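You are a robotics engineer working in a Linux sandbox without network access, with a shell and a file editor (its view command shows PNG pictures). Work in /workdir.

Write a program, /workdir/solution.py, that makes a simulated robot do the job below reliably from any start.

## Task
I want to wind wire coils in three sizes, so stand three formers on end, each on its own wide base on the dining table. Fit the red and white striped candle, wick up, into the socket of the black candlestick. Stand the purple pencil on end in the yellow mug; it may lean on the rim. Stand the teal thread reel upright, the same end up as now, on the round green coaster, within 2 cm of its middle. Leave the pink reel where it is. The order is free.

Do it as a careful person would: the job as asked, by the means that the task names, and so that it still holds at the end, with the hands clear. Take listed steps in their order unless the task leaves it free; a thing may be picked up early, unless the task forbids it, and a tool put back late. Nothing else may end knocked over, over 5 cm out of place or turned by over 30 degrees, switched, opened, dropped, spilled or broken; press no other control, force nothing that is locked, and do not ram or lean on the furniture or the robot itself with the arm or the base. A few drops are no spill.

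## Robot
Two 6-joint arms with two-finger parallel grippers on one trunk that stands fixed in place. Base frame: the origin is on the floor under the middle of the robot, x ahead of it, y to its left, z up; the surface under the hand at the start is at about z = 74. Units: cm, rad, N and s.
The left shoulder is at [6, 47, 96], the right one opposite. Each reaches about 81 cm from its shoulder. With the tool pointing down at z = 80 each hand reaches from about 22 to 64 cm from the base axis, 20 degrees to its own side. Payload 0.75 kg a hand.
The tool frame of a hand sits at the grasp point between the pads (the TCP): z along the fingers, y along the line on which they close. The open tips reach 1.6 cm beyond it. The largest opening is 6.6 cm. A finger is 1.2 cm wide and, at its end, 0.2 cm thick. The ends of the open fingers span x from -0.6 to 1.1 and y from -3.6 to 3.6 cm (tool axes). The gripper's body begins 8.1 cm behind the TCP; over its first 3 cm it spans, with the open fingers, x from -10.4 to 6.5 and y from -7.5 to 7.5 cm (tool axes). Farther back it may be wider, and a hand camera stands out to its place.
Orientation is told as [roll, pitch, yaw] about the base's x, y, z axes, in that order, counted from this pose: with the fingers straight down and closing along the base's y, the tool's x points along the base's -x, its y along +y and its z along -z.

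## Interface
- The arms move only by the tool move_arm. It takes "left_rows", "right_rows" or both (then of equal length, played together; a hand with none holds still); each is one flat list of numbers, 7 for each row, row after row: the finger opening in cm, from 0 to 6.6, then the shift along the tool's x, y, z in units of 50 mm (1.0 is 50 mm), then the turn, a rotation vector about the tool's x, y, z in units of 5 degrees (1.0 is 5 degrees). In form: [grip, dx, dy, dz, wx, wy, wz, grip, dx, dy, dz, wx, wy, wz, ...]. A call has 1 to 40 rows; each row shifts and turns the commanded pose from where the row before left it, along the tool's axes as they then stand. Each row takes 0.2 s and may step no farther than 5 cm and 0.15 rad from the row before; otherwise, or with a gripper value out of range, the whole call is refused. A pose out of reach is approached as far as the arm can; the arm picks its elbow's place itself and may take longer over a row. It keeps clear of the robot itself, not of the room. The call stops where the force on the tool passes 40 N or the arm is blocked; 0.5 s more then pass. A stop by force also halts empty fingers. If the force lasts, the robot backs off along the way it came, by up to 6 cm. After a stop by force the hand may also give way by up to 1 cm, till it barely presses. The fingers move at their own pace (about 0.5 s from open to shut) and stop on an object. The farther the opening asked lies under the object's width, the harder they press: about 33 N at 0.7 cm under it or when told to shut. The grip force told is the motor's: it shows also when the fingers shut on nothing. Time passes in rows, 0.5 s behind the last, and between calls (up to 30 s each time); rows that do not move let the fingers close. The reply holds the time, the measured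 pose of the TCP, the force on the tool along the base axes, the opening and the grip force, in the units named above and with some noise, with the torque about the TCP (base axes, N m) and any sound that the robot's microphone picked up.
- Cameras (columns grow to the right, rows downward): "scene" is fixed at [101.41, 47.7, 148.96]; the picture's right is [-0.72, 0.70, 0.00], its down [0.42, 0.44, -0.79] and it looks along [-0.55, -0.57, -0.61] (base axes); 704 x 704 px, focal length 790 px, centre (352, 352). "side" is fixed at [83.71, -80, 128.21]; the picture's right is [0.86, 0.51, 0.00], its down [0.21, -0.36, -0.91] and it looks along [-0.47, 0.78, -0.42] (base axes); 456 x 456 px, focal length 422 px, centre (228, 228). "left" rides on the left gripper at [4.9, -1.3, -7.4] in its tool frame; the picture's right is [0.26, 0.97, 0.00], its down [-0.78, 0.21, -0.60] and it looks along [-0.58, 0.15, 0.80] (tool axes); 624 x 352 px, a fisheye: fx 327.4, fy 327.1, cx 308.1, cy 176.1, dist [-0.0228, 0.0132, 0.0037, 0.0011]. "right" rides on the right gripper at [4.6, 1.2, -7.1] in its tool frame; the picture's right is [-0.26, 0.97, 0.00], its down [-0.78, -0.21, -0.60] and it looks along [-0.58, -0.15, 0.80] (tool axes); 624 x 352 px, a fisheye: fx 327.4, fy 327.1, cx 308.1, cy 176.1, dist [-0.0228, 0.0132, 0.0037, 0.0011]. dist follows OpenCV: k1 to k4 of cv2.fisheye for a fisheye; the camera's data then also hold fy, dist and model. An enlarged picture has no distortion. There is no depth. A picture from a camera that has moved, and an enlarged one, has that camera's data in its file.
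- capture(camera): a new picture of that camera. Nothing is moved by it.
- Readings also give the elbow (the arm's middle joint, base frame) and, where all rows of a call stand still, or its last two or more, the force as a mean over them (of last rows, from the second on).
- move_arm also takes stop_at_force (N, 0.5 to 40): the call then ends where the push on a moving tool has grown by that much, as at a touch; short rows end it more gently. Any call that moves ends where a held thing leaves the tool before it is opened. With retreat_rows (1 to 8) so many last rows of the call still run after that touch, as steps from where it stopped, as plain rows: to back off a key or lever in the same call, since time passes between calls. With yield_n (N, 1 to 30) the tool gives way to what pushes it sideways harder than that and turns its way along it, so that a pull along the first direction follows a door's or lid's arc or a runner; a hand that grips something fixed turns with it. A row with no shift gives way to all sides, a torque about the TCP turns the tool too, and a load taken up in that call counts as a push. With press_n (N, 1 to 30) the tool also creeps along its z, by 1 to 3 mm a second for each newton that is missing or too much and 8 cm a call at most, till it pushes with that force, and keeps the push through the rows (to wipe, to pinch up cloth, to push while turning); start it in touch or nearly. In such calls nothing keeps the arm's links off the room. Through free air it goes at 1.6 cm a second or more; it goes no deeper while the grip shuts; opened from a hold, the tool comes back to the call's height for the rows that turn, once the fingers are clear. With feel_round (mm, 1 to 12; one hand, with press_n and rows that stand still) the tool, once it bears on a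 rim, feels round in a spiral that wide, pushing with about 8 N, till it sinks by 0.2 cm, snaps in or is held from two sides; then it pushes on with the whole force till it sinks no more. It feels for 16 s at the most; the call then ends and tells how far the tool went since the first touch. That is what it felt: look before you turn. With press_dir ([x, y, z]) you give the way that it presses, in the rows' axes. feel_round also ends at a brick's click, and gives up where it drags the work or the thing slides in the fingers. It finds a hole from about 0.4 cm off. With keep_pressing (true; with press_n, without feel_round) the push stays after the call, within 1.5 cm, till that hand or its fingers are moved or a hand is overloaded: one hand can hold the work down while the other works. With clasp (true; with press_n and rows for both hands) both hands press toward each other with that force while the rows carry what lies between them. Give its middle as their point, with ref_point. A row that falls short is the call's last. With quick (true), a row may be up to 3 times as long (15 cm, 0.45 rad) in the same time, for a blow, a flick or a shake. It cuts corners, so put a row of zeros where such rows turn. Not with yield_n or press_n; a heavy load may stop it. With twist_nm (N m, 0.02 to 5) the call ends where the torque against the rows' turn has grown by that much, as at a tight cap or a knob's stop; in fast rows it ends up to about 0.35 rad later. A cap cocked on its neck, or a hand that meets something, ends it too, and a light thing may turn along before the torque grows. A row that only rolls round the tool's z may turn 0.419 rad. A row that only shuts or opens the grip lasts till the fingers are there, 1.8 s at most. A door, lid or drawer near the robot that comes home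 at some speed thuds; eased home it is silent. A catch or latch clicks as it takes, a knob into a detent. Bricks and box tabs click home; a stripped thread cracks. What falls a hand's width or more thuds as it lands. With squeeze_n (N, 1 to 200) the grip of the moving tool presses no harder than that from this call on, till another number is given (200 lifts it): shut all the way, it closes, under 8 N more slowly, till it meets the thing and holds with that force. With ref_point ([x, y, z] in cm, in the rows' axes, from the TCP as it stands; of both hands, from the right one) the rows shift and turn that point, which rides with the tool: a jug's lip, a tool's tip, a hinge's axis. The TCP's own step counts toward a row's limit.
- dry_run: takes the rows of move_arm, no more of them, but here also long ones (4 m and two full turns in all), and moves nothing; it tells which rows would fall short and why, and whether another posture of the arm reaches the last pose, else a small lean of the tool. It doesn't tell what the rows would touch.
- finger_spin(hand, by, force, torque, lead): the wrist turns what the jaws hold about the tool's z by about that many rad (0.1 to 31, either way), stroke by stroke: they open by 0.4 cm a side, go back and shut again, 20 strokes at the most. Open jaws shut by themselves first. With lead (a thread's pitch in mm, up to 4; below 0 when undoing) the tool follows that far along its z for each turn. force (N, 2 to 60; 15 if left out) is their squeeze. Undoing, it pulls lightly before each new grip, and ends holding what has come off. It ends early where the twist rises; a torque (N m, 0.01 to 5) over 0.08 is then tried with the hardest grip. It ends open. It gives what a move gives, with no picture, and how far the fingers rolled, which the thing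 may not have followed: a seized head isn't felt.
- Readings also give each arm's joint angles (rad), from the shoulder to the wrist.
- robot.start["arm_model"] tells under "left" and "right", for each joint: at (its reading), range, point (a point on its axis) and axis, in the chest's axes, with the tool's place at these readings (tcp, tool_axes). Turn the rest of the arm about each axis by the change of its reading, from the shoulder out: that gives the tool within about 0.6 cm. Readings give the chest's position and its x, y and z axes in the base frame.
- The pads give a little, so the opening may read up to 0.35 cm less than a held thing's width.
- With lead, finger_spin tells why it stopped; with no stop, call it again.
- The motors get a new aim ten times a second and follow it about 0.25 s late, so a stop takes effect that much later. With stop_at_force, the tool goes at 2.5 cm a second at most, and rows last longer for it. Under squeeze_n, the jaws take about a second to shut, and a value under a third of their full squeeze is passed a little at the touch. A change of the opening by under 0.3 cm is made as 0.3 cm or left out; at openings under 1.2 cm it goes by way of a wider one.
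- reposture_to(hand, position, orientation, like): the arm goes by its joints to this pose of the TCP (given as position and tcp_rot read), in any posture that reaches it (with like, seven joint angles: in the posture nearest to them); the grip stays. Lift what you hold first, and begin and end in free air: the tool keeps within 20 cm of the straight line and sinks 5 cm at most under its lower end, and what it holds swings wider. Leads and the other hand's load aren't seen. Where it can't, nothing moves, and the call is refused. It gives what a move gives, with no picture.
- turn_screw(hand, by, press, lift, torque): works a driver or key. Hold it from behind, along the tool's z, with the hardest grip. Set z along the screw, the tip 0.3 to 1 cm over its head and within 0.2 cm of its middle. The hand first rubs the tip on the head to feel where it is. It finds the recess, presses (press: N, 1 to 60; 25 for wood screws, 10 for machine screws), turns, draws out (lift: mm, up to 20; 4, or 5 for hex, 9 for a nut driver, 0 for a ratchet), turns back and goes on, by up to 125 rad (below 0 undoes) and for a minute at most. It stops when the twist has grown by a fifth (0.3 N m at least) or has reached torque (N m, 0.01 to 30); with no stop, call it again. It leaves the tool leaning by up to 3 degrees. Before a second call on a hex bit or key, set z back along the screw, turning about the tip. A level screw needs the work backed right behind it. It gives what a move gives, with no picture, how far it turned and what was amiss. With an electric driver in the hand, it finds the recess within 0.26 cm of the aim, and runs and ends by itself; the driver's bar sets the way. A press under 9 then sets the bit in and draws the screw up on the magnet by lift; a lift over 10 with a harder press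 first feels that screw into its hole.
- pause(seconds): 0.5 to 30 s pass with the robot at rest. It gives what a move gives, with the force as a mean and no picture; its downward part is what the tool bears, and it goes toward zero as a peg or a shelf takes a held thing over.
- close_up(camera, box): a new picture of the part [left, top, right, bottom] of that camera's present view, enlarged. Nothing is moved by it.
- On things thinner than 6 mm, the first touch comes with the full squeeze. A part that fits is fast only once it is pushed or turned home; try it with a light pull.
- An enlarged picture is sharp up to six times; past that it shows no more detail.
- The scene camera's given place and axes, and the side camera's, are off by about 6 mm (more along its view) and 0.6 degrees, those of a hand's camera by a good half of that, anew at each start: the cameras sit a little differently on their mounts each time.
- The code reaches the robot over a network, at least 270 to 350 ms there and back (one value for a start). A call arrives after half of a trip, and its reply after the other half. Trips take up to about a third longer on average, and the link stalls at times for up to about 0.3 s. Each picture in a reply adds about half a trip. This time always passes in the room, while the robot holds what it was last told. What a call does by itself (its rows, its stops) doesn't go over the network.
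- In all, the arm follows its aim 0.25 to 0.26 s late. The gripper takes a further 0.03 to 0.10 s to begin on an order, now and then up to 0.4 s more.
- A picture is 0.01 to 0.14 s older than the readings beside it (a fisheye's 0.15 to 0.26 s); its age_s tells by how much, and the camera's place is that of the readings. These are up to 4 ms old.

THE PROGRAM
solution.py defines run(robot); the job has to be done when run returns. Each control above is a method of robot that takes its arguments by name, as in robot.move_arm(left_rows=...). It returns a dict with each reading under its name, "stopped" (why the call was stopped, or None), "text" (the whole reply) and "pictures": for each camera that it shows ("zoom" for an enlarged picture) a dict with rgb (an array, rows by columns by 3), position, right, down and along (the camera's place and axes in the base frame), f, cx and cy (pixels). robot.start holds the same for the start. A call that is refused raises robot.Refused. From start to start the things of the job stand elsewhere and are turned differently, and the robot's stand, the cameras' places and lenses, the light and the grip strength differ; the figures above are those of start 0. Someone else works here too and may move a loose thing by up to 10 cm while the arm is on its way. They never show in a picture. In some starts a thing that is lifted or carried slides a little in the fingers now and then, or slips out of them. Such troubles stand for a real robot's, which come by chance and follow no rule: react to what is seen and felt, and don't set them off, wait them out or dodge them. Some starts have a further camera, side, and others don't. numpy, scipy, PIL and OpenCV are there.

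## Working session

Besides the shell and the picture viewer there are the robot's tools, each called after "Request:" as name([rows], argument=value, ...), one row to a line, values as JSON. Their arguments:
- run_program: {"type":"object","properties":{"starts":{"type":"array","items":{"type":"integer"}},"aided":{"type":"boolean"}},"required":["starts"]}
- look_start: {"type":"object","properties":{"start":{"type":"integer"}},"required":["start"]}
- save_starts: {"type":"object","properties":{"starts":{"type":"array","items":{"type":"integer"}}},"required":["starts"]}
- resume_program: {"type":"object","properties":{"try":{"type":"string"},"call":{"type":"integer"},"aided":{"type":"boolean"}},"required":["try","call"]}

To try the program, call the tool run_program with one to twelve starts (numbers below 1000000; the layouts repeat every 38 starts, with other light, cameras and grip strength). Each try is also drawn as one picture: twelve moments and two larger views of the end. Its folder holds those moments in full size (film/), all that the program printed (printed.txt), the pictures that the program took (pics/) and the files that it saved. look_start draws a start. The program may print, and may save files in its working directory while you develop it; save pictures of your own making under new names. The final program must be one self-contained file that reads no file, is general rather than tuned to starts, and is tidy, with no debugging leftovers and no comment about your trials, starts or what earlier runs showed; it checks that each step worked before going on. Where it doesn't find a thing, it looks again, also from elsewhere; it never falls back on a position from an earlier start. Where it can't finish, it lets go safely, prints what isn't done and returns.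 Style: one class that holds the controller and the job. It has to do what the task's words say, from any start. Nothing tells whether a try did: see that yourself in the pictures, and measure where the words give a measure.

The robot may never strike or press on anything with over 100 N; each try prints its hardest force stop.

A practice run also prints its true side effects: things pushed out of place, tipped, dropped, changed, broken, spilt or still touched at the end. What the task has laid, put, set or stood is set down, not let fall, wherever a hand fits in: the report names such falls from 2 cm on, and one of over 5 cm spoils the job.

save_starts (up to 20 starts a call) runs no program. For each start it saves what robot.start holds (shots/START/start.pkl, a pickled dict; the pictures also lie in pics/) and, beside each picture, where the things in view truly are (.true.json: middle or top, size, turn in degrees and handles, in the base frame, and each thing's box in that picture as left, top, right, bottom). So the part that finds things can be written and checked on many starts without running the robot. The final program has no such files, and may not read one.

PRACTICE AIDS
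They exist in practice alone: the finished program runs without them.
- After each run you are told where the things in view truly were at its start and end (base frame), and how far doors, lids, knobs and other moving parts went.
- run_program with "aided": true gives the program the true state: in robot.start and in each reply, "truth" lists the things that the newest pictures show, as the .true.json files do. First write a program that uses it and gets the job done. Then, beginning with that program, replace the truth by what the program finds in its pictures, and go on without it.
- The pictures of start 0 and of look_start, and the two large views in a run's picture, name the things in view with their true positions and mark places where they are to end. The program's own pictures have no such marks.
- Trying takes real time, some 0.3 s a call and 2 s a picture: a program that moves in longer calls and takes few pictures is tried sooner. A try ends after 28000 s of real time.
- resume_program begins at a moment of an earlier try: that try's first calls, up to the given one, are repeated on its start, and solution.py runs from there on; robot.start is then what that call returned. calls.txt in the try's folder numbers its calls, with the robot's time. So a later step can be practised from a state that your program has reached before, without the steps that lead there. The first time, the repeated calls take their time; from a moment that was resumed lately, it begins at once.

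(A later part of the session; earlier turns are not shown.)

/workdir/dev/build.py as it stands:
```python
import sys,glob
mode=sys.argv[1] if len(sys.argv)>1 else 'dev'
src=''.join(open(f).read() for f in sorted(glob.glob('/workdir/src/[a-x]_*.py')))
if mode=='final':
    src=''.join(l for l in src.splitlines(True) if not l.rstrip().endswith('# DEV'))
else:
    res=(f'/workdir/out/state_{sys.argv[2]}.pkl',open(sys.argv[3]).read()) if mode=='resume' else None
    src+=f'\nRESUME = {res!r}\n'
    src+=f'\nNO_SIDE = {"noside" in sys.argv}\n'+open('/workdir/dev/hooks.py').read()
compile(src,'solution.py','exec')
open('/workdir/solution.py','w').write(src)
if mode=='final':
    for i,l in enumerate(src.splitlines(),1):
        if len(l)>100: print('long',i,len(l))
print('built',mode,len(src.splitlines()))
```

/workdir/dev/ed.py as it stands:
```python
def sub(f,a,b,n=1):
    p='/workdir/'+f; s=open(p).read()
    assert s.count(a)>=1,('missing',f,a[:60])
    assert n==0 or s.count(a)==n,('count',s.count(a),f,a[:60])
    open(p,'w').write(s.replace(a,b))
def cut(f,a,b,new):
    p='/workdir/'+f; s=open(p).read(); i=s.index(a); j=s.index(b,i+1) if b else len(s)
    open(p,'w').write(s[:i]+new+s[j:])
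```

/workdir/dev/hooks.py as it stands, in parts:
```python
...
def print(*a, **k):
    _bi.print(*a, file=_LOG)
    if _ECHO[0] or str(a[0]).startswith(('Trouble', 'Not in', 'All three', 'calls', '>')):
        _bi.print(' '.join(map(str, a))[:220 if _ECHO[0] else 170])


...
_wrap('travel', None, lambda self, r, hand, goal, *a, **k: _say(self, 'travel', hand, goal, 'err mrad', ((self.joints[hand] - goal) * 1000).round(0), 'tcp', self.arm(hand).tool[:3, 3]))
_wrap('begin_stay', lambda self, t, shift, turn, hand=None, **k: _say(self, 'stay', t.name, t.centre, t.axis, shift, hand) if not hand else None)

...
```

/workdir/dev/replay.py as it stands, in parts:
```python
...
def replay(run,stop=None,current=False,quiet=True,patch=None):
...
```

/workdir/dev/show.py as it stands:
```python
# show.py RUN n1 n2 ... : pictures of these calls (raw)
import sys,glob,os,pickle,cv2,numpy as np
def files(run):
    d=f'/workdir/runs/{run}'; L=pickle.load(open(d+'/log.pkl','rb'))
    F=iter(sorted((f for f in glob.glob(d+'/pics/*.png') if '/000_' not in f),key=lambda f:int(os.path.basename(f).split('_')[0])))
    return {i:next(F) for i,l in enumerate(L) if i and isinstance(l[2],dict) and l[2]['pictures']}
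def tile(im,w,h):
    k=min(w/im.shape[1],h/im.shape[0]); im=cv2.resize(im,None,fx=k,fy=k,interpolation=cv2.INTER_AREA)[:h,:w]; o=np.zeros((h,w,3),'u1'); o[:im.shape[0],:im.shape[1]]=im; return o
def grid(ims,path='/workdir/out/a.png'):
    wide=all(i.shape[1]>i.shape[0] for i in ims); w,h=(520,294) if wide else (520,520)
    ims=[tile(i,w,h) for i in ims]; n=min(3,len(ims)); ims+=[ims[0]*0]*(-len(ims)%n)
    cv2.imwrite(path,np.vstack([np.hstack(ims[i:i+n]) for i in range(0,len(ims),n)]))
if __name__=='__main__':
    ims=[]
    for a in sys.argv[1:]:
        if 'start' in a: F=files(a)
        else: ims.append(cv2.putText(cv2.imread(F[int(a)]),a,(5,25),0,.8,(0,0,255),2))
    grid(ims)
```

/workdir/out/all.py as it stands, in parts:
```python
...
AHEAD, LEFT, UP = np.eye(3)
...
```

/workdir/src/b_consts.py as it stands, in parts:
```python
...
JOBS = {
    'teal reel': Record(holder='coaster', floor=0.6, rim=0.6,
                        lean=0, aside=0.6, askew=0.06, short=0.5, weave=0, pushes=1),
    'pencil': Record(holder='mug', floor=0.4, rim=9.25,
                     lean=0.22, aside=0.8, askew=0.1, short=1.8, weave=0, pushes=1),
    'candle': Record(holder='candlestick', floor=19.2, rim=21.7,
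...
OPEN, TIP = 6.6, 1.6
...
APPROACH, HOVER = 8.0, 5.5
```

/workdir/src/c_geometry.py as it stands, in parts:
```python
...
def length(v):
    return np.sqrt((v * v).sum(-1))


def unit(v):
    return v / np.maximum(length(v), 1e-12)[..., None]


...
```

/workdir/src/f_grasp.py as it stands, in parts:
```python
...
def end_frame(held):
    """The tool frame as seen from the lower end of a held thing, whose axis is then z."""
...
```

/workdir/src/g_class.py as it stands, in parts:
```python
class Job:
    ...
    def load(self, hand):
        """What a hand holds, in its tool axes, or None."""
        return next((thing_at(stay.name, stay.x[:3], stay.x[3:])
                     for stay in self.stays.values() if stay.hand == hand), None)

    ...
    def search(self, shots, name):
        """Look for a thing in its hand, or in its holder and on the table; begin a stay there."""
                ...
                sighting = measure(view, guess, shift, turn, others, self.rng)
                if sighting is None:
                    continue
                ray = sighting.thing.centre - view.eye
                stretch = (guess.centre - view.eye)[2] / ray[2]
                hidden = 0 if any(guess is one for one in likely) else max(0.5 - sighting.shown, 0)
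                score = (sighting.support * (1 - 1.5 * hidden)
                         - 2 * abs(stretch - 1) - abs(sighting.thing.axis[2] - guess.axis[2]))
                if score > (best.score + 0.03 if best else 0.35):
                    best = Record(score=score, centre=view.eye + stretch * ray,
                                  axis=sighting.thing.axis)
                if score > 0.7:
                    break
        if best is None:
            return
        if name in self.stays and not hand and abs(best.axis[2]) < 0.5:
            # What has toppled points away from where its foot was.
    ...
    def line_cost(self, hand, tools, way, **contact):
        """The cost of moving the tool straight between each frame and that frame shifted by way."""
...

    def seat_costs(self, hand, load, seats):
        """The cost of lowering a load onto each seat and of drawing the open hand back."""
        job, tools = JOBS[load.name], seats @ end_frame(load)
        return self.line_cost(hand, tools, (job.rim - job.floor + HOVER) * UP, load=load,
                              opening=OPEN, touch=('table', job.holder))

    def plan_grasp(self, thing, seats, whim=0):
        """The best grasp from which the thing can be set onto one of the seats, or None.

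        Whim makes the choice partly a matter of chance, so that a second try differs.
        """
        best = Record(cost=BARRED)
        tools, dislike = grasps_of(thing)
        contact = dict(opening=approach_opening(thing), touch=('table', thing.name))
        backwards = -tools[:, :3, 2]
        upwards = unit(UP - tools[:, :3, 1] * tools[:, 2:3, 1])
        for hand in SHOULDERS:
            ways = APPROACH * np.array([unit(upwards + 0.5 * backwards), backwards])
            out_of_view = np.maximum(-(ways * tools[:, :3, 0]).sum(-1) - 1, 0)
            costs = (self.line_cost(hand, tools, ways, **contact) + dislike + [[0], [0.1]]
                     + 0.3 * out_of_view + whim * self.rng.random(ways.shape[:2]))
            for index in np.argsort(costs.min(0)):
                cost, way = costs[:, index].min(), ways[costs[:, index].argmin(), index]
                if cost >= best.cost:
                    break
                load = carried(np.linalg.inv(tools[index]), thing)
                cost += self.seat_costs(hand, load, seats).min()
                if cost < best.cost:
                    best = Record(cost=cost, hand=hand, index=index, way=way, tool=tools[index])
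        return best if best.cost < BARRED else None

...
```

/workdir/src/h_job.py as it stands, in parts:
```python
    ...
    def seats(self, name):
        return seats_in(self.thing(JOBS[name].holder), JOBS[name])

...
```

Request:
run_program(starts=[24,26,27,51,13,33,34,35,36,37], aided=true)

```text
start 24: the program ran to its end; ended at 1 s after 1 calls; force stops 0; side effects: none; picture: runs/013_start24/film.png
truly, at the start (base frame, cm): striped candle middle [37.2, 22.9, 74.7], turned 4.0 degrees; left candlestick socket top [48.4, 21.2, 92.8], turned 4.0 degrees; coloured pencil middle [40.0, -9.1, 74.0], turned -65.0 degrees; mug top [53.3, -18.3, 74.0], turned 94.0 degrees; thread reel middle [29.4, 2.4, 75.9], turned -91.0 degrees; coaster middle [56.5, 3.7, 73.9], turned -132.0 degrees; thread reel middle [25.5, 19.5, 75.9], turned 4.0 degrees; candlestick middle [48.4, 21.2, 84.7], turned 4.0 degrees; mug middle [53.1, -16.7, 78.3], turned 94.0 degrees
truly, at the end (base frame, cm): striped candle middle [37.2, 22.9, 74.7], turned 4.0 degrees; left candlestick socket top [48.4, 21.2, 92.8], turned 4.0 degrees; coloured pencil middle [40.0, -9.1, 74.0], turned -65.0 degrees; mug top [53.3, -18.3, 74.0], turned 94.0 degrees; thread reel middle [29.4, 2.4, 75.9], turned -91.0 degrees; coaster middle [56.5, 3.7, 73.9], turned -132.0 degrees; thread reel middle [25.5, 19.5, 75.9], turned 4.0 degrees; candlestick middle [48.4, 21.2, 84.7], turned 4.0 degrees; mug middle [53.1, -16.7, 78.3], turned 94.0 degrees
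Traceback (most recent call last):
  File "solution.py", line 1580, in run
    JOB.run()
    ~~~~~~~^^
  File "solution.py", line 1424, in run
    self.attempt(self.survey, list(SHAPES))
    ~~~~~~~~~~~~^^^^^^^^^^^^^^^^^^^^^^^^^^^
  File "solution.py", line 1406, in attempt
    action(*arguments)
    ~~~~~~^^^^^^^^^^^^
  File "solution.py", line 1510, in g
    r = f(self, *a, **k)
  File "solution.py", line 1510, in g
    r = f(self, *a, **k)
  File "solution.py", line 997, in survey
    self.examine(self.overview(*hands))
    ~~~~~~~~~~~~^^^^^^^^^^^^^^^^^^^^^^^
  File "solution.py", line 955, in examine
    self.search(shots, name)
    ~~~~~~~~~~~^^^^^^^^^^^^^
  File "solution.py", line 1510, in g
    r = f(self, *a, **k)
  File "solution.py", line 947, in search
    self.begin_stay(thing_at(name, best.centre, best.axis), 1.5, 0.1, hand, bool(hand))
    ~~~~~~~~~~~~~~~^^^^^^^^^^^^^^^^^^^^^^^^^^^^^^^^^^^^^^^^^^^^^^^^^^^^^^^^^^^^^^^^^^^^
  File "solution.py", line 1507, in g
    before(self, *a, **k)
    ~~~~~~^^^^^^^^^^^^^^^
TypeError: <lambda>() takes from 4 to 5 positional arguments but 6 were given
calls 1 robot time 0.0 real 2 cpu 0 MB 156

start 26: the program ran to its end; ended at 1 s after 1 calls; force stops 0; side effects: none; picture: runs/013_start26/film.png
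truly, at the start (base frame, cm): striped candle middle [40.3, 18.0, 74.6], turned -1.0 degrees; left candlestick socket top [51.4, 15.3, 92.8], turned -1.0 degrees; coloured pencil middle [25.9, -24.2, 73.9], turned -171.0 degrees; mug top [56.7, -27.2, 74.0], turned -90.0 degrees; thread reel middle [33.0, 5.2, 75.8], turned -107.0 degrees; coaster middle [56.5, -7.2, 73.9], turned -88.0 degrees; thread reel middle [28.4, 15.7, 75.8], turned -1.0 degrees; mug middle [56.7, -28.8, 78.2], turned -90.0 degrees; candlestick middle [51.4, 15.3, 84.7], turned -1.0 degrees
truly, at the end (base frame, cm): striped candle middle [40.3, 18.0, 74.6], turned -1.0 degrees; left candlestick socket top [51.4, 15.3, 92.8], turned -1.0 degrees; coloured pencil middle [25.9, -24.2, 73.9], turned -171.0 degrees; mug top [56.7, -27.2, 74.0], turned -90.0 degrees; thread reel middle [33.0, 5.2, 75.8], turned -107.0 degrees; coaster middle [56.5, -7.2, 73.9], turned -88.0 degrees; thread reel middle [28.4, 15.7, 75.8], turned -1.0 degrees; mug middle [56.7, -28.8, 78.2], turned -90.0 degrees; candlestick middle [51.4, 15.3, 84.7], turned -1.0 degrees
Traceback (most recent call last):
  File "solution.py", line 1580, in run
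    JOB.run()
    ~~~~~~~^^
  File "solution.py", line 1424, in run
    self.attempt(self.survey, list(SHAPES))
    ~~~~~~~~~~~~^^^^^^^^^^^^^^^^^^^^^^^^^^^
  File "solution.py", line 1406, in attempt
    action(*arguments)
    ~~~~~~^^^^^^^^^^^^
  File "solution.py", line 1510, in g
    r = f(self, *a, **k)
  File "solution.py", line 1510, in g
    r = f(self, *a, **k)
  File "solution.py", line 997, in survey
    self.examine(self.overview(*hands))
    ~~~~~~~~~~~~^^^^^^^^^^^^^^^^^^^^^^^
  File "solution.py", line 955, in examine
    self.search(shots, name)
    ~~~~~~~~~~~^^^^^^^^^^^^^
  File "solution.py", line 1510, in g
    r = f(self, *a, **k)
  File "solution.py", line 947, in search
    self.begin_stay(thing_at(name, best.centre, best.axis), 1.5, 0.1, hand, bool(hand))
    ~~~~~~~~~~~~~~~^^^^^^^^^^^^^^^^^^^^^^^^^^^^^^^^^^^^^^^^^^^^^^^^^^^^^^^^^^^^^^^^^^^^
  File "solution.py", line 1507, in g
    before(self, *a, **k)
    ~~~~~~^^^^^^^^^^^^^^^
TypeError: <lambda>() takes from 4 to 5 positional arguments but 6 were given
calls 1 robot time 0.0 real 1 cpu 0 MB 155

start 27: the program ran to its end; ended at 0 s after 1 calls; force stops 0; side effects: none; picture: runs/013_start27/film.png
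truly, at the start (base frame, cm): striped candle middle [44.0, 10.4, 74.9], turned -5.0 degrees; left candlestick socket top [54.9, 6.9, 93.0], turned -5.0 degrees; coloured pencil middle [43.6, -32.2, 74.2], turned 0.0 degrees; mug top [62.9, -25.7, 74.2], turned 42.0 degrees; thread reel middle [27.3, 3.2, 76.1], turned -25.0 degrees; coaster middle [49.5, -20.0, 74.1], turned 138.0 degrees; thread reel middle [32.0, 9.0, 76.1], turned -5.0 degrees; candlestick middle [54.9, 6.9, 84.9], turned -5.0 degrees
truly, at the end (base frame, cm): striped candle middle [44.0, 10.4, 74.9], turned -5.0 degrees; left candlestick socket top [54.9, 6.9, 93.0], turned -5.0 degrees; coloured pencil middle [43.6, -32.2, 74.2], turned 0.0 degrees; mug top [62.9, -25.7, 74.2], turned 42.0 degrees; thread reel middle [27.3, 3.2, 76.1], turned -25.0 degrees; coaster middle [49.5, -20.0, 74.1], turned 138.0 degrees; thread reel middle [32.0, 9.0, 76.1], turned -5.0 degrees; candlestick middle [54.9, 6.9, 84.9], turned -5.0 degrees
Traceback (most recent call last):
  File "solution.py", line 1580, in run
    JOB.run()
    ~~~~~~~^^
  File "solution.py", line 1424, in run
    self.attempt(self.survey, list(SHAPES))
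    ~~~~~~~~~~~~^^^^^^^^^^^^^^^^^^^^^^^^^^^
  File "solution.py", line 1406, in attempt
    action(*arguments)
    ~~~~~~^^^^^^^^^^^^
  File "solution.py", line 1510, in g
    r = f(self, *a, **k)
  File "solution.py", line 1510, in g
    r = f(self, *a, **k)
  File "solution.py", line 997, in survey
    self.examine(self.overview(*hands))
    ~~~~~~~~~~~~^^^^^^^^^^^^^^^^^^^^^^^
  File "solution.py", line 955, in examine
    self.search(shots, name)
    ~~~~~~~~~~~^^^^^^^^^^^^^
  File "solution.py", line 1510, in g
    r = f(self, *a, **k)
  File "solution.py", line 947, in search
    self.begin_stay(thing_at(name, best.centre, best.axis), 1.5, 0.1, hand, bool(hand))
    ~~~~~~~~~~~~~~~^^^^^^^^^^^^^^^^^^^^^^^^^^^^^^^^^^^^^^^^^^^^^^^^^^^^^^^^^^^^^^^^^^^^
  File "solution.py", line 1507, in g
    before(self, *a, **k)
    ~~~~~~^^^^^^^^^^^^^^^
TypeError: <lambda>() takes from 4 to 5 positional arguments but 6 were given
calls 1 robot time 0.0 real 1 cpu 0 MB 155

start 51: the program ran to its end; ended at 1 s after 1 calls; force stops 0; side effects: none; picture: runs/013_start51/film.png
truly, at the start (base frame, cm): striped candle middle [41.1, 18.2, 75.5], turned -6.0 degrees; left candlestick socket top [51.9, 14.5, 93.7], turned -6.0 degrees; coloured pencil middle [22.6, -21.7, 74.8], turned -153.0 degrees; mug top [62.0, -10.7, 74.9], turned -82.0 degrees; thread reel middle [31.1, -1.2, 76.7], turned -19.0 degrees; coaster middle [55.4, 2.4, 74.8], turned 177.0 degrees; thread reel middle [29.0, 16.9, 76.7], turned -6.0 degrees; candlestick middle [51.9, 14.5, 85.6], turned -6.0 degrees
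truly, at the end (base frame, cm): striped candle middle [41.1, 18.2, 75.5], turned -6.0 degrees; left candlestick socket top [51.9, 14.5, 93.7], turned -6.0 degrees; coloured pencil middle [22.6, -21.7, 74.8], turned -153.0 degrees; mug top [62.0, -10.7, 74.9], turned -82.0 degrees; thread reel middle [31.1, -1.2, 76.7], turned -19.0 degrees; coaster middle [55.4, 2.4, 74.8], turned 177.0 degrees; thread reel middle [29.0, 16.9, 76.7], turned -6.0 degrees; candlestick middle [51.9, 14.5, 85.6], turned -6.0 degrees
Traceback (most recent call last):
  File "solution.py", line 1580, in run
    JOB.run()
    ~~~~~~~^^
  File "solution.py", line 1424, in run
    self.attempt(self.survey, list(SHAPES))
    ~~~~~~~~~~~~^^^^^^^^^^^^^^^^^^^^^^^^^^^
  File "solution.py", line 1406, in attempt
    action(*arguments)
    ~~~~~~^^^^^^^^^^^^
  File "solution.py", line 1510, in g
    r = f(self, *a, **k)
  File "solution.py", line 1510, in g
    r = f(self, *a, **k)
  File "solution.py", line 997, in survey
    self.examine(self.overview(*hands))
    ~~~~~~~~~~~~^^^^^^^^^^^^^^^^^^^^^^^
  File "solution.py", line 955, in examine
    self.search(shots, name)
    ~~~~~~~~~~~^^^^^^^^^^^^^
  File "solution.py", line 1510, in g
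    r = f(self, *a, **k)
  File "solution.py", line 947, in search
    self.begin_stay(thing_at(name, best.centre, best.axis), 1.5, 0.1, hand, bool(hand))
    ~~~~~~~~~~~~~~~^^^^^^^^^^^^^^^^^^^^^^^^^^^^^^^^^^^^^^^^^^^^^^^^^^^^^^^^^^^^^^^^^^^^
  File "solution.py", line 1507, in g
    before(self, *a, **k)
    ~~~~~~^^^^^^^^^^^^^^^
TypeError: <lambda>() takes from 4 to 5 positional arguments but 6 were given
calls 1 robot time 0.0 real 1 cpu 0 MB 155

start 13: the program ran to its end; ended at 0 s after 1 calls; force stops 0; side effects: none; picture: runs/013_start13/film.png
truly, at the start (base frame, cm): striped candle middle [41.1, 18.2, 75.5], turned -6.0 degrees; left candlestick socket top [51.9, 14.5, 93.7], turned -6.0 degrees; coloured pencil middle [22.6, -21.7, 74.8], turned -153.0 degrees; mug top [62.0, -10.7, 74.9], turned -82.0 degrees; thread reel middle [31.1, -1.2, 76.7], turned -19.0 degrees; coaster middle [55.4, 2.4, 74.8], turned 177.0 degrees; thread reel middle [29.0, 16.9, 76.7], turned -6.0 degrees; candlestick middle [51.9, 14.5, 85.6], turned -6.0 degrees
truly, at the end (base frame, cm): striped candle middle [41.1, 18.2, 75.5], turned -6.0 degrees; left candlestick socket top [51.9, 14.5, 93.7], turned -6.0 degrees; coloured pencil middle [22.6, -21.7, 74.8], turned -153.0 degrees; mug top [62.0, -10.7, 74.9], turned -82.0 degrees; thread reel middle [31.1, -1.2, 76.7], turned -19.0 degrees; coaster middle [55.4, 2.4, 74.8], turned 177.0 degrees; thread reel middle [29.0, 16.9, 76.7], turned -6.0 degrees; candlestick middle [51.9, 14.5, 85.6], turned -6.0 degrees
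Traceback (most recent call last):
  File "solution.py", line 1580, in run
    JOB.run()
    ~~~~~~~^^
  File "solution.py", line 1424, in run
    self.attempt(self.survey, list(SHAPES))
    ~~~~~~~~~~~~^^^^^^^^^^^^^^^^^^^^^^^^^^^
  File "solution.py", line 1406, in attempt
    action(*arguments)
    ~~~~~~^^^^^^^^^^^^
  File "solution.py", line 1510, in g
    r = f(self, *a, **k)
  File "solution.py", line 1510, in g
    r = f(self, *a, **k)
  File "solution.py", line 997, in survey
    self.examine(self.overview(*hands))
    ~~~~~~~~~~~~^^^^^^^^^^^^^^^^^^^^^^^
  File "solution.py", line 955, in examine
    self.search(shots, name)
    ~~~~~~~~~~~^^^^^^^^^^^^^
  File "solution.py", line 1510, in g
    r = f(self, *a, **k)
  File "solution.py", line 947, in search
    self.begin_stay(thing_at(name, best.centre, best.axis), 1.5, 0.1, hand, bool(hand))
    ~~~~~~~~~~~~~~~^^^^^^^^^^^^^^^^^^^^^^^^^^^^^^^^^^^^^^^^^^^^^^^^^^^^^^^^^^^^^^^^^^^^
  File "solution.py", line 1507, in g
    before(self, *a, **k)
    ~~~~~~^^^^^^^^^^^^^^^
TypeError: <lambda>() takes from 4 to 5 positional arguments but 6 were given
calls 1 robot time 0.0 real 1 cpu 0 MB 155

start 33: the program ran to its end; ended at 1 s after 1 calls; force stops 0; side effects: none; picture: runs/013_start33/film.png
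truly, at the start (base frame, cm): striped candle middle [41.4, 13.8, 74.7], turned -5.0 degrees; left candlestick socket top [52.3, 10.4, 92.8], turned -5.0 degrees; coloured pencil middle [36.0, -12.5, 74.0], turned -3.0 degrees; mug top [47.9, -29.2, 74.0], turned 76.0 degrees; thread reel middle [33.6, 0.0, 75.9], turned 66.0 degrees; coaster middle [59.9, -7.7, 73.9], turned 62.0 degrees; thread reel middle [29.3, 12.3, 75.9], turned -5.0 degrees; mug middle [48.3, -27.7, 78.2], turned 76.0 degrees; candlestick middle [52.3, 10.4, 84.7], turned -5.0 degrees
truly, at the end (base frame, cm): striped candle middle [41.4, 13.8, 74.7], turned -5.0 degrees; left candlestick socket top [52.3, 10.4, 92.8], turned -5.0 degrees; coloured pencil middle [36.0, -12.5, 74.0], turned -3.0 degrees; mug top [47.9, -29.2, 74.0], turned 76.0 degrees; thread reel middle [33.6, 0.0, 75.9], turned 66.0 degrees; coaster middle [59.9, -7.7, 73.9], turned 62.0 degrees; thread reel middle [29.3, 12.3, 75.9], turned -5.0 degrees; mug middle [48.3, -27.7, 78.2], turned 76.0 degrees; candlestick middle [52.3, 10.4, 84.7], turned -5.0 degrees
Traceback (most recent call last):
  File "solution.py", line 1580, in run
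    JOB.run()
    ~~~~~~~^^
  File "solution.py", line 1424, in run
    self.attempt(self.survey, list(SHAPES))
    ~~~~~~~~~~~~^^^^^^^^^^^^^^^^^^^^^^^^^^^
  File "solution.py", line 1406, in attempt
    action(*arguments)
    ~~~~~~^^^^^^^^^^^^
  File "solution.py", line 1510, in g
    r = f(self, *a, **k)
  File "solution.py", line 1510, in g
    r = f(self, *a, **k)
  File "solution.py", line 997, in survey
    self.examine(self.overview(*hands))
    ~~~~~~~~~~~~^^^^^^^^^^^^^^^^^^^^^^^
  File "solution.py", line 955, in examine
    self.search(shots, name)
    ~~~~~~~~~~~^^^^^^^^^^^^^
  File "solution.py", line 1510, in g
    r = f(self, *a, **k)
  File "solution.py", line 947, in search
    self.begin_stay(thing_at(name, best.centre, best.axis), 1.5, 0.1, hand, bool(hand))
    ~~~~~~~~~~~~~~~^^^^^^^^^^^^^^^^^^^^^^^^^^^^^^^^^^^^^^^^^^^^^^^^^^^^^^^^^^^^^^^^^^^^
  File "solution.py", line 1507, in g
    before(self, *a, **k)
    ~~~~~~^^^^^^^^^^^^^^^
TypeError: <lambda>() takes from 4 to 5 positional arguments but 6 were given
calls 1 robot time 0.0 real 2 cpu 1 MB 155

start 34: the program ran to its end; ended at 1 s after 1 calls; force stops 0; side effects: none; picture: runs/013_start34/film.png
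truly, at the start (base frame, cm): striped candle middle [40.7, 12.5, 74.6], turned -1.0 degrees; left candlestick socket top [51.8, 9.8, 92.8], turned -1.0 degrees; coloured pencil middle [23.3, -26.0, 74.0], turned 167.0 degrees; mug top [56.3, -16.4, 74.0], turned -173.0 degrees; thread reel middle [30.1, -1.3, 75.8], turned 19.0 degrees; coaster middle [48.2, -4.1, 73.9], turned 177.0 degrees; thread reel middle [28.8, 10.2, 75.8], turned -1.0 degrees; candlestick middle [51.8, 9.8, 84.7], turned -1.0 degrees
truly, at the end (base frame, cm): striped candle middle [40.7, 12.5, 74.6], turned -1.0 degrees; left candlestick socket top [51.8, 9.8, 92.8], turned -1.0 degrees; coloured pencil middle [23.3, -26.0, 74.0], turned 167.0 degrees; mug top [56.3, -16.4, 74.0], turned -173.0 degrees; thread reel middle [30.1, -1.3, 75.8], turned 19.0 degrees; coaster middle [48.2, -4.1, 73.9], turned 177.0 degrees; thread reel middle [28.8, 10.2, 75.8], turned -1.0 degrees; candlestick middle [51.8, 9.8, 84.7], turned -1.0 degrees
Traceback (most recent call last):
  File "solution.py", line 1580, in run
    JOB.run()
    ~~~~~~~^^
  File "solution.py", line 1424, in run
    self.attempt(self.survey, list(SHAPES))
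    ~~~~~~~~~~~~^^^^^^^^^^^^^^^^^^^^^^^^^^^
  File "solution.py", line 1406, in attempt
    action(*arguments)
    ~~~~~~^^^^^^^^^^^^
  File "solution.py", line 1510, in g
    r = f(self, *a, **k)
  File "solution.py", line 1510, in g
    r = f(self, *a, **k)
  File "solution.py", line 997, in survey
    self.examine(self.overview(*hands))
    ~~~~~~~~~~~~^^^^^^^^^^^^^^^^^^^^^^^
  File "solution.py", line 955, in examine
    self.search(shots, name)
    ~~~~~~~~~~~^^^^^^^^^^^^^
  File "solution.py", line 1510, in g
    r = f(self, *a, **k)
  File "solution.py", line 947, in search
    self.begin_stay(thing_at(name, best.centre, best.axis), 1.5, 0.1, hand, bool(hand))
    ~~~~~~~~~~~~~~~^^^^^^^^^^^^^^^^^^^^^^^^^^^^^^^^^^^^^^^^^^^^^^^^^^^^^^^^^^^^^^^^^^^^
  File "solution.py", line 1507, in g
    before(self, *a, **k)
    ~~~~~~^^^^^^^^^^^^^^^
TypeError: <lambda>() takes from 4 to 5 positional arguments but 6 were given
calls 1 robot time 0.0 real 1 cpu 0 MB 156

start 35: the program ran to its end; ended at 1 s after 1 calls; force stops 0; side effects: none; picture: runs/013_start35/film.png
truly, at the start (base frame, cm): striped candle middle [43.1, 43.7, 75.0], turned 0.0 degrees; left candlestick socket top [54.2, 41.3, 93.1], turned 0.0 degrees; coloured pencil middle [38.8, -0.7, 74.3], turned 58.0 degrees; mug top [53.6, 1.9, 74.3], turned -170.0 degrees; thread reel middle [36.6, 15.6, 76.2], turned 10.0 degrees; coaster middle [65.0, 27.9, 74.2], turned 176.0 degrees; thread reel middle [31.2, 41.2, 76.2], turned 0.0 degrees; candlestick middle [54.2, 41.3, 85.0], turned 0.0 degrees
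truly, at the end (base frame, cm): striped candle middle [43.1, 43.7, 75.0], turned 0.0 degrees; left candlestick socket top [54.2, 41.3, 93.1], turned 0.0 degrees; coloured pencil middle [38.8, -0.7, 74.3], turned 58.0 degrees; mug top [53.6, 1.9, 74.3], turned -170.0 degrees; thread reel middle [36.6, 15.6, 76.2], turned 10.0 degrees; coaster middle [65.0, 27.9, 74.2], turned 176.0 degrees; thread reel middle [31.2, 41.2, 76.2], turned 0.0 degrees; candlestick middle [54.2, 41.3, 85.0], turned 0.0 degrees
Traceback (most recent call last):
  File "solution.py", line 1580, in run
    JOB.run()
    ~~~~~~~^^
  File "solution.py", line 1424, in run
    self.attempt(self.survey, list(SHAPES))
    ~~~~~~~~~~~~^^^^^^^^^^^^^^^^^^^^^^^^^^^
  File "solution.py", line 1406, in attempt
    action(*arguments)
    ~~~~~~^^^^^^^^^^^^
  File "solution.py", line 1510, in g
    r = f(self, *a, **k)
  File "solution.py", line 1510, in g
    r = f(self, *a, **k)
  File "solution.py", line 997, in survey
    self.examine(self.overview(*hands))
    ~~~~~~~~~~~~^^^^^^^^^^^^^^^^^^^^^^^
  File "solution.py", line 955, in examine
    self.search(shots, name)
    ~~~~~~~~~~~^^^^^^^^^^^^^
  File "solution.py", line 1510, in g
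    r = f(self, *a, **k)
  File "solution.py", line 947, in search
    self.begin_stay(thing_at(name, best.centre, best.axis), 1.5, 0.1, hand, bool(hand))
    ~~~~~~~~~~~~~~~^^^^^^^^^^^^^^^^^^^^^^^^^^^^^^^^^^^^^^^^^^^^^^^^^^^^^^^^^^^^^^^^^^^^
  File "solution.py", line 1507, in g
    before(self, *a, **k)
    ~~~~~~^^^^^^^^^^^^^^^
TypeError: <lambda>() takes from 4 to 5 positional arguments but 6 were given
calls 1 robot time 0.0 real 1 cpu 0 MB 156

start 36: the program ran to its end; ended at 1 s after 1 calls; force stops 0; side effects: none; picture: runs/013_start36/film.png
truly, at the start (base frame, cm): striped candle middle [45.3, 6.7, 74.0], turned -4.0 degrees; left candlestick socket top [56.2, 3.4, 92.2], turned -4.0 degrees; coloured pencil middle [35.8, -27.6, 73.4], turned 114.0 degrees; mug top [56.5, -28.5, 73.4], turned -74.0 degrees; thread reel middle [27.2, -3.6, 75.2], turned 170.0 degrees; coaster middle [57.5, -15.3, 73.3], turned 58.0 degrees; thread reel middle [33.3, 5.1, 75.2], turned -4.0 degrees; candlestick middle [56.2, 3.4, 84.1], turned -4.0 degrees
truly, at the end (base frame, cm): striped candle middle [45.3, 6.7, 74.0], turned -4.0 degrees; left candlestick socket top [56.2, 3.4, 92.2], turned -4.0 degrees; coloured pencil middle [35.8, -27.6, 73.4], turned 114.0 degrees; mug top [56.5, -28.5, 73.4], turned -74.0 degrees; thread reel middle [27.2, -3.6, 75.2], turned 170.0 degrees; coaster middle [57.5, -15.3, 73.3], turned 58.0 degrees; thread reel middle [33.3, 5.1, 75.2], turned -4.0 degrees; candlestick middle [56.2, 3.4, 84.1], turned -4.0 degrees
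Traceback (most recent call last):
  File "solution.py", line 1580, in run
    JOB.run()
    ~~~~~~~^^
  File "solution.py", line 1424, in run
    self.attempt(self.survey, list(SHAPES))
    ~~~~~~~~~~~~^^^^^^^^^^^^^^^^^^^^^^^^^^^
  File "solution.py", line 1406, in attempt
    action(*arguments)
    ~~~~~~^^^^^^^^^^^^
  File "solution.py", line 1510, in g
    r = f(self, *a, **k)
  File "solution.py", line 1510, in g
    r = f(self, *a, **k)
  File "solution.py", line 997, in survey
    self.examine(self.overview(*hands))
    ~~~~~~~~~~~~^^^^^^^^^^^^^^^^^^^^^^^
  File "solution.py", line 955, in examine
    self.search(shots, name)
    ~~~~~~~~~~~^^^^^^^^^^^^^
  File "solution.py", line 1510, in g
    r = f(self, *a, **k)
  File "solution.py", line 947, in search
    self.begin_stay(thing_at(name, best.centre, best.axis), 1.5, 0.1, hand, bool(hand))
    ~~~~~~~~~~~~~~~^^^^^^^^^^^^^^^^^^^^^^^^^^^^^^^^^^^^^^^^^^^^^^^^^^^^^^^^^^^^^^^^^^^^
  File "solution.py", line 1507, in g
    before(self, *a, **k)
    ~~~~~~^^^^^^^^^^^^^^^
TypeError: <lambda>() takes from 4 to 5 positional arguments but 6 were given
calls 1 robot time 0.0 real 1 cpu 0 MB 156

start 37: the program ran to its end; ended at 1 s after 1 calls; force stops 0; side effects: none; picture: runs/013_start37/film.png
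truly, at the start (base frame, cm): striped candle middle [39.9, 21.2, 74.8], turned 1.0 degrees; left candlestick socket top [51.1, 18.8, 92.9], turned 1.0 degrees; coloured pencil middle [41.4, -17.9, 74.1], turned -101.0 degrees; mug top [61.6, -12.3, 74.1], turned 143.0 degrees; thread reel middle [30.5, -3.0, 76.0], turned -113.0 degrees; coaster middle [57.4, 2.6, 74.0], turned 177.0 degrees; thread reel middle [28.1, 18.6, 76.0], turned 1.0 degrees; candlestick middle [51.1, 18.8, 84.8], turned 1.0 degrees
truly, at the end (base frame, cm): striped candle middle [39.9, 21.2, 74.8], turned 1.0 degrees; left candlestick socket top [51.1, 18.8, 92.9], turned 1.0 degrees; coloured pencil middle [41.4, -17.9, 74.1], turned -101.0 degrees; mug top [61.6, -12.3, 74.1], turned 143.0 degrees; thread reel middle [30.5, -3.0, 76.0], turned -113.0 degrees; coaster middle [57.4, 2.6, 74.0], turned 177.0 degrees; thread reel middle [28.1, 18.6, 76.0], turned 1.0 degrees; candlestick middle [51.1, 18.8, 84.8], turned 1.0 degrees
Traceback (most recent call last):
  File "solution.py", line 1580, in run
    JOB.run()
    ~~~~~~~^^
  File "solution.py", line 1424, in run
    self.attempt(self.survey, list(SHAPES))
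    ~~~~~~~~~~~~^^^^^^^^^^^^^^^^^^^^^^^^^^^
  File "solution.py", line 1406, in attempt
    action(*arguments)
    ~~~~~~^^^^^^^^^^^^
  File "solution.py", line 1510, in g
    r = f(self, *a, **k)
  File "solution.py", line 1510, in g
    r = f(self, *a, **k)
  File "solution.py", line 997, in survey
    self.examine(self.overview(*hands))
    ~~~~~~~~~~~~^^^^^^^^^^^^^^^^^^^^^^^
  File "solution.py", line 955, in examine
    self.search(shots, name)
    ~~~~~~~~~~~^^^^^^^^^^^^^
  File "solution.py", line 1510, in g
    r = f(self, *a, **k)
  File "solution.py", line 947, in search
    self.begin_stay(thing_at(name, best.centre, best.axis), 1.5, 0.1, hand, bool(hand))
    ~~~~~~~~~~~~~~~^^^^^^^^^^^^^^^^^^^^^^^^^^^^^^^^^^^^^^^^^^^^^^^^^^^^^^^^^^^^^^^^^^^^
  File "solution.py", line 1507, in g
    before(self, *a, **k)
    ~~~~~~^^^^^^^^^^^^^^^
TypeError: <lambda>() takes from 4 to 5 positional arguments but 6 were given
calls 1 robot time 0.0 real 1 cpu 0 MB 155
```

```bash
cd /workdir/dev; export OMP_NUM_THREADS=1; sed -i 's/lambda self, t, shift, turn, hand=None, \*\*k/lambda self, t, shift, turn, hand=None, *a, **k/' hooks.py; rm -rf ../runs/013_*; python build.py dev noside
cat > t_sw.py <<'EOF'
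# replay an old try up to a watch, then search its close-up with the present code
import sys,time
from replay import *
src=''.join(open(f).read() for f in sorted(glob.glob('/workdir/src/[a-x]_*.py'))); N={}; exec(src,N)
run,call,name=sys.argv[1],int(sys.argv[2]),sys.argv[3]
G=replay(run,call); J=N['Job'].__new__(N['Job']); J.__dict__.update(vars(G['JOB']))
shots=[N['Record'](**vars(s)|dict(sightings=[])) for s in G['ALL'][-2:]]
print([s.camera for s in shots],'before',J.stays[name].x.round(2)); t=time.time()
J.search(shots,name); print('after',J.stays[name].x.round(2),[(s.camera,round(o.support,2),round(o.misfit,1)) for s in shots for o in s.sightings],time.time()-t)
EOF
python t_sw.py 012_start26 76 pencil; python t_sw.py 012_start24 89 pencil;  python t_sw.py 012_start27 96 pencil; python replay.py 012_start20 30 cur | tail -5
```

```text
built dev 1589
['scene', 'right'] before [4.82 0.39 3.24 0.93 0.08 0.32]
after [ 2.8  -0.29  5.22  0.69 -0.03  0.72] [('scene', np.float64(0.96), np.float64(3.2)), ('right', np.float64(0.89), np.float64(14.3))] 0.4016532897949219
['scene', 'right'] before [-5.2   0.02  1.55  1.   -0.    0.  ]
after [-5.2   0.02  1.55  1.   -0.    0.  ] [] 1.3287384510040283
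['scene', 'right'] before [-4.1  -0.1   1.4  -1.   -0.   -0.01]
after [-0.92 -1.03  3.97 -0.39 -0.24  0.89] [('scene', np.float64(0.45), np.float64(0.4))] 1.5148203372955322
[ 28   110s]   saw scene cak:1.00/1.0/m0.7 mug:0.75/1.0/m0.8 cor:1.00/1.0/m1.0 cae:0.78/1.0/m0.4 pel:0.97/1.0/m0.9 tel:0.82/1.0/m0.4 pil:0.89/1.0/m0.3
[ 28   110s]   saw right 
[ 29   114s]   reach right [ 24.31 -13.14  81.81] err [-2.03  0.03  0.94] deg [-0.02 -0.15  0.21] F [2.7, 0.8, 5.0] w 5.0
[ 30   116s]   reach right [ 23.19 -13.14  80.16] err [-1.27  0.01  0.5 ] deg [-0.04  0.01 -0.08] F [1.3, 0.1, 5.4] w 5.0
calls 31 robot time 115.9 real 11 cpu 12 MB 238
```

```bash
cd /workdir/dev; python show.py 012_start24 88 89 012_start27 95 96 99 100
```

```text
(no output)
```

View /workdir/out/a.png

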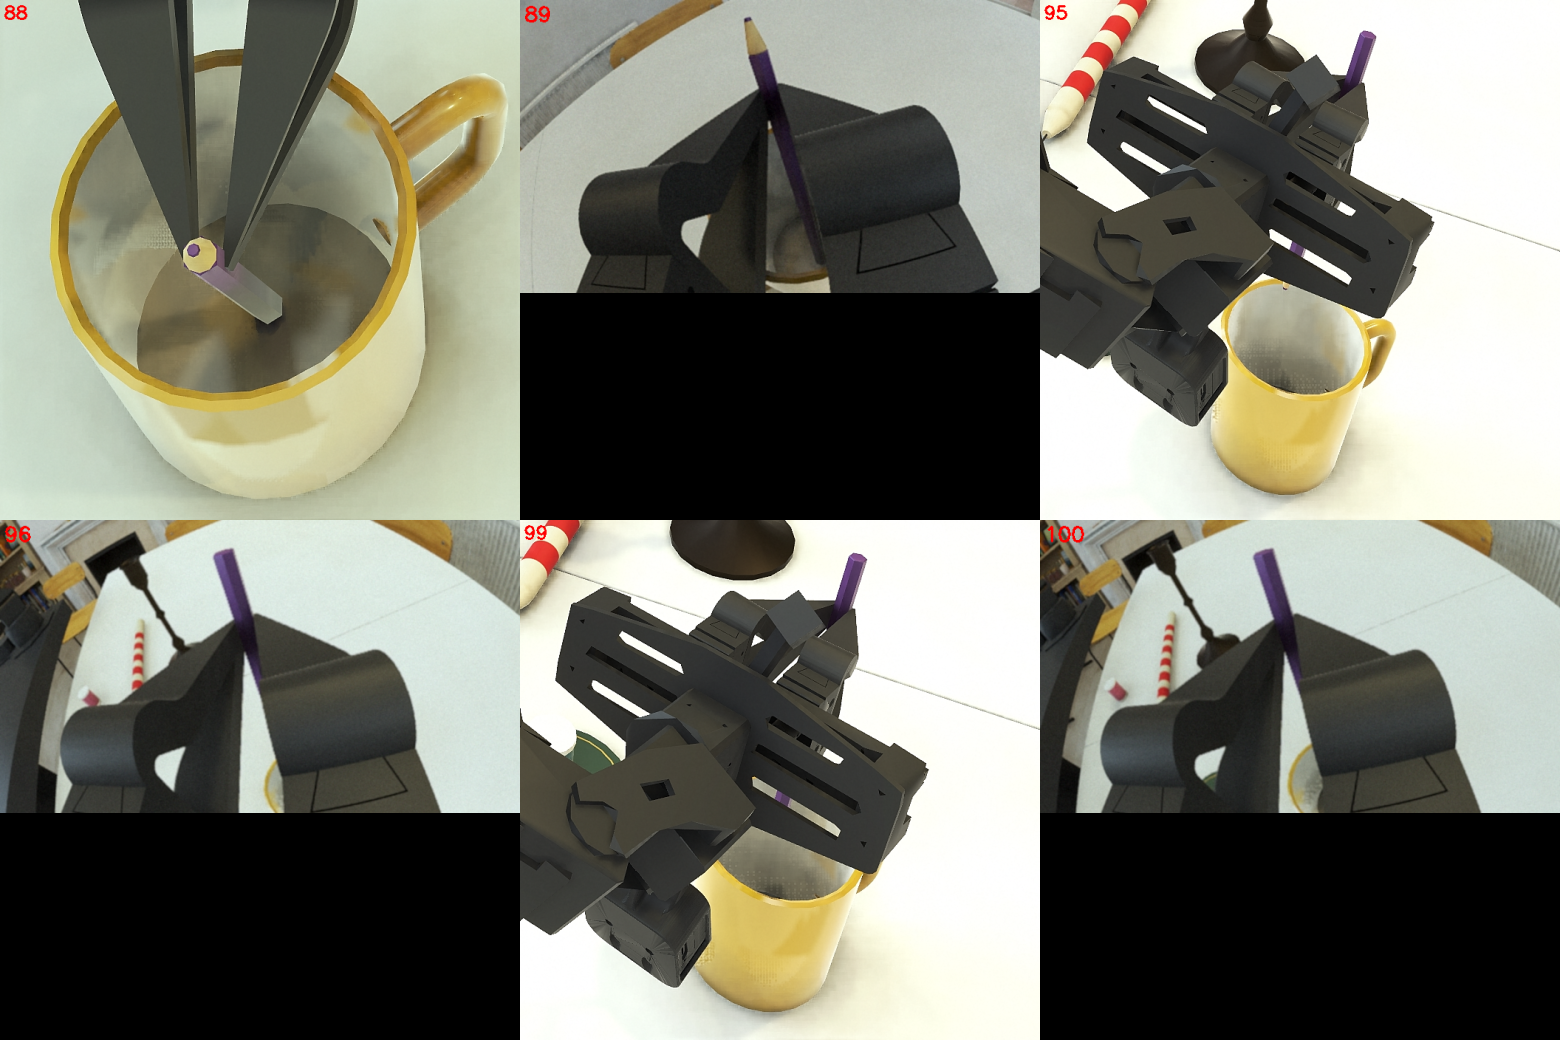

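```bash
cd /workdir/dev; export OMP_NUM_THREADS=1; cat > e1.py <<'EOF'
from ed import *
sub('src/g_class.py','if score > (best.score + 0.03 if best else 0.35):','if score > (best.score + 0.03 if best else 0.55 if hand else 0.35):')
cut('src/g_class.py','    def seat_costs(','    def plan_grasp','''    def seat_costs(self, hand, load, seats):
        """The cost of lowering a load onto each seat, in plain view of the fixed cameras."""
        job, tools = JOBS[load.name], seats @ end_frame(load)
        costs = self.line_cost(hand, tools, (job.rim - job.floor + HOVER) * UP, load=load,
                               opening=OPEN, touch=('table', job.holder))
        for view in self.fixed.values():
            sight = unit(tools[:, :3, 3] - view.eye)
            behind_hand = np.maximum((sight * tools[:, :3, 2]).sum(1) - 0.45, 0)
            end_on = np.maximum(0.5 - length(np.cross(sight, seats[:, :3, 2])), 0)
            costs += 2 * (behind_hand + end_on) / len(self.fixed) ** 2
        return costs

''')
EOF
python e1.py; rm e1.py; python build.py dev noside; cat p1.py; python t_sw.py 012_start27 96 pencil
```

```text
built dev 1595
from vis import *
from multiprocessing import Pool
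def setup(s,jit=0):
    d=start(s); j=Job(Record(start=d)); T=layout(s); r=np.random.default_rng(s+jit)
    j.table.x[0]=along(T['candlestick'],0)[2]
    for n,t in T.items(): j.begin_stay(t,1,.1,facing_known=False)
    j.joints={h:PARKED[h].copy() for h in SHOULDERS}
    return j
def one(s):
    j=setup(s); o=f'{s:2d}'
    for n,job in JOBS.items():
        if n not in j.stays or job.holder not in j.stays: continue
        t0=time.time(); g=j.plan_grasp(j.thing(n),j.seats(n))
        if g is None: o+=f' | {n} NONE'; continue
        R=g.tool[:3,:3]; load=carried(np.linalg.inv(g.tool),j.thing(n)); c=j.seat_costs(g.hand,load,j.seats(n)); t=j.seats(n)[c.argmin()]@end_frame(load)
        o+=f' | {g.hand[0]} c{g.cost:.1f}/{c.min():.1f} tilt{np.degrees(np.arccos(-R[2,2])):3.0f} roll{np.degrees(np.arcsin(abs(R[2,1]))):3.0f} down{np.degrees(np.arcsin(-t[2,2])):3.0f} q{j.posture(g.hand,t)[2:].round(1)} {time.time()-t0:.1f}s'
    return o
if __name__=='__main__':
    with Pool(2) as p:
        for o in p.imap(one,eval(sys.argv[1])): print(o)
['scene', 'right'] before [-4.1  -0.1   1.4  -1.   -0.   -0.01]
after [-4.1  -0.1   1.4  -1.   -0.   -0.01] [] 1.1118640899658203
```

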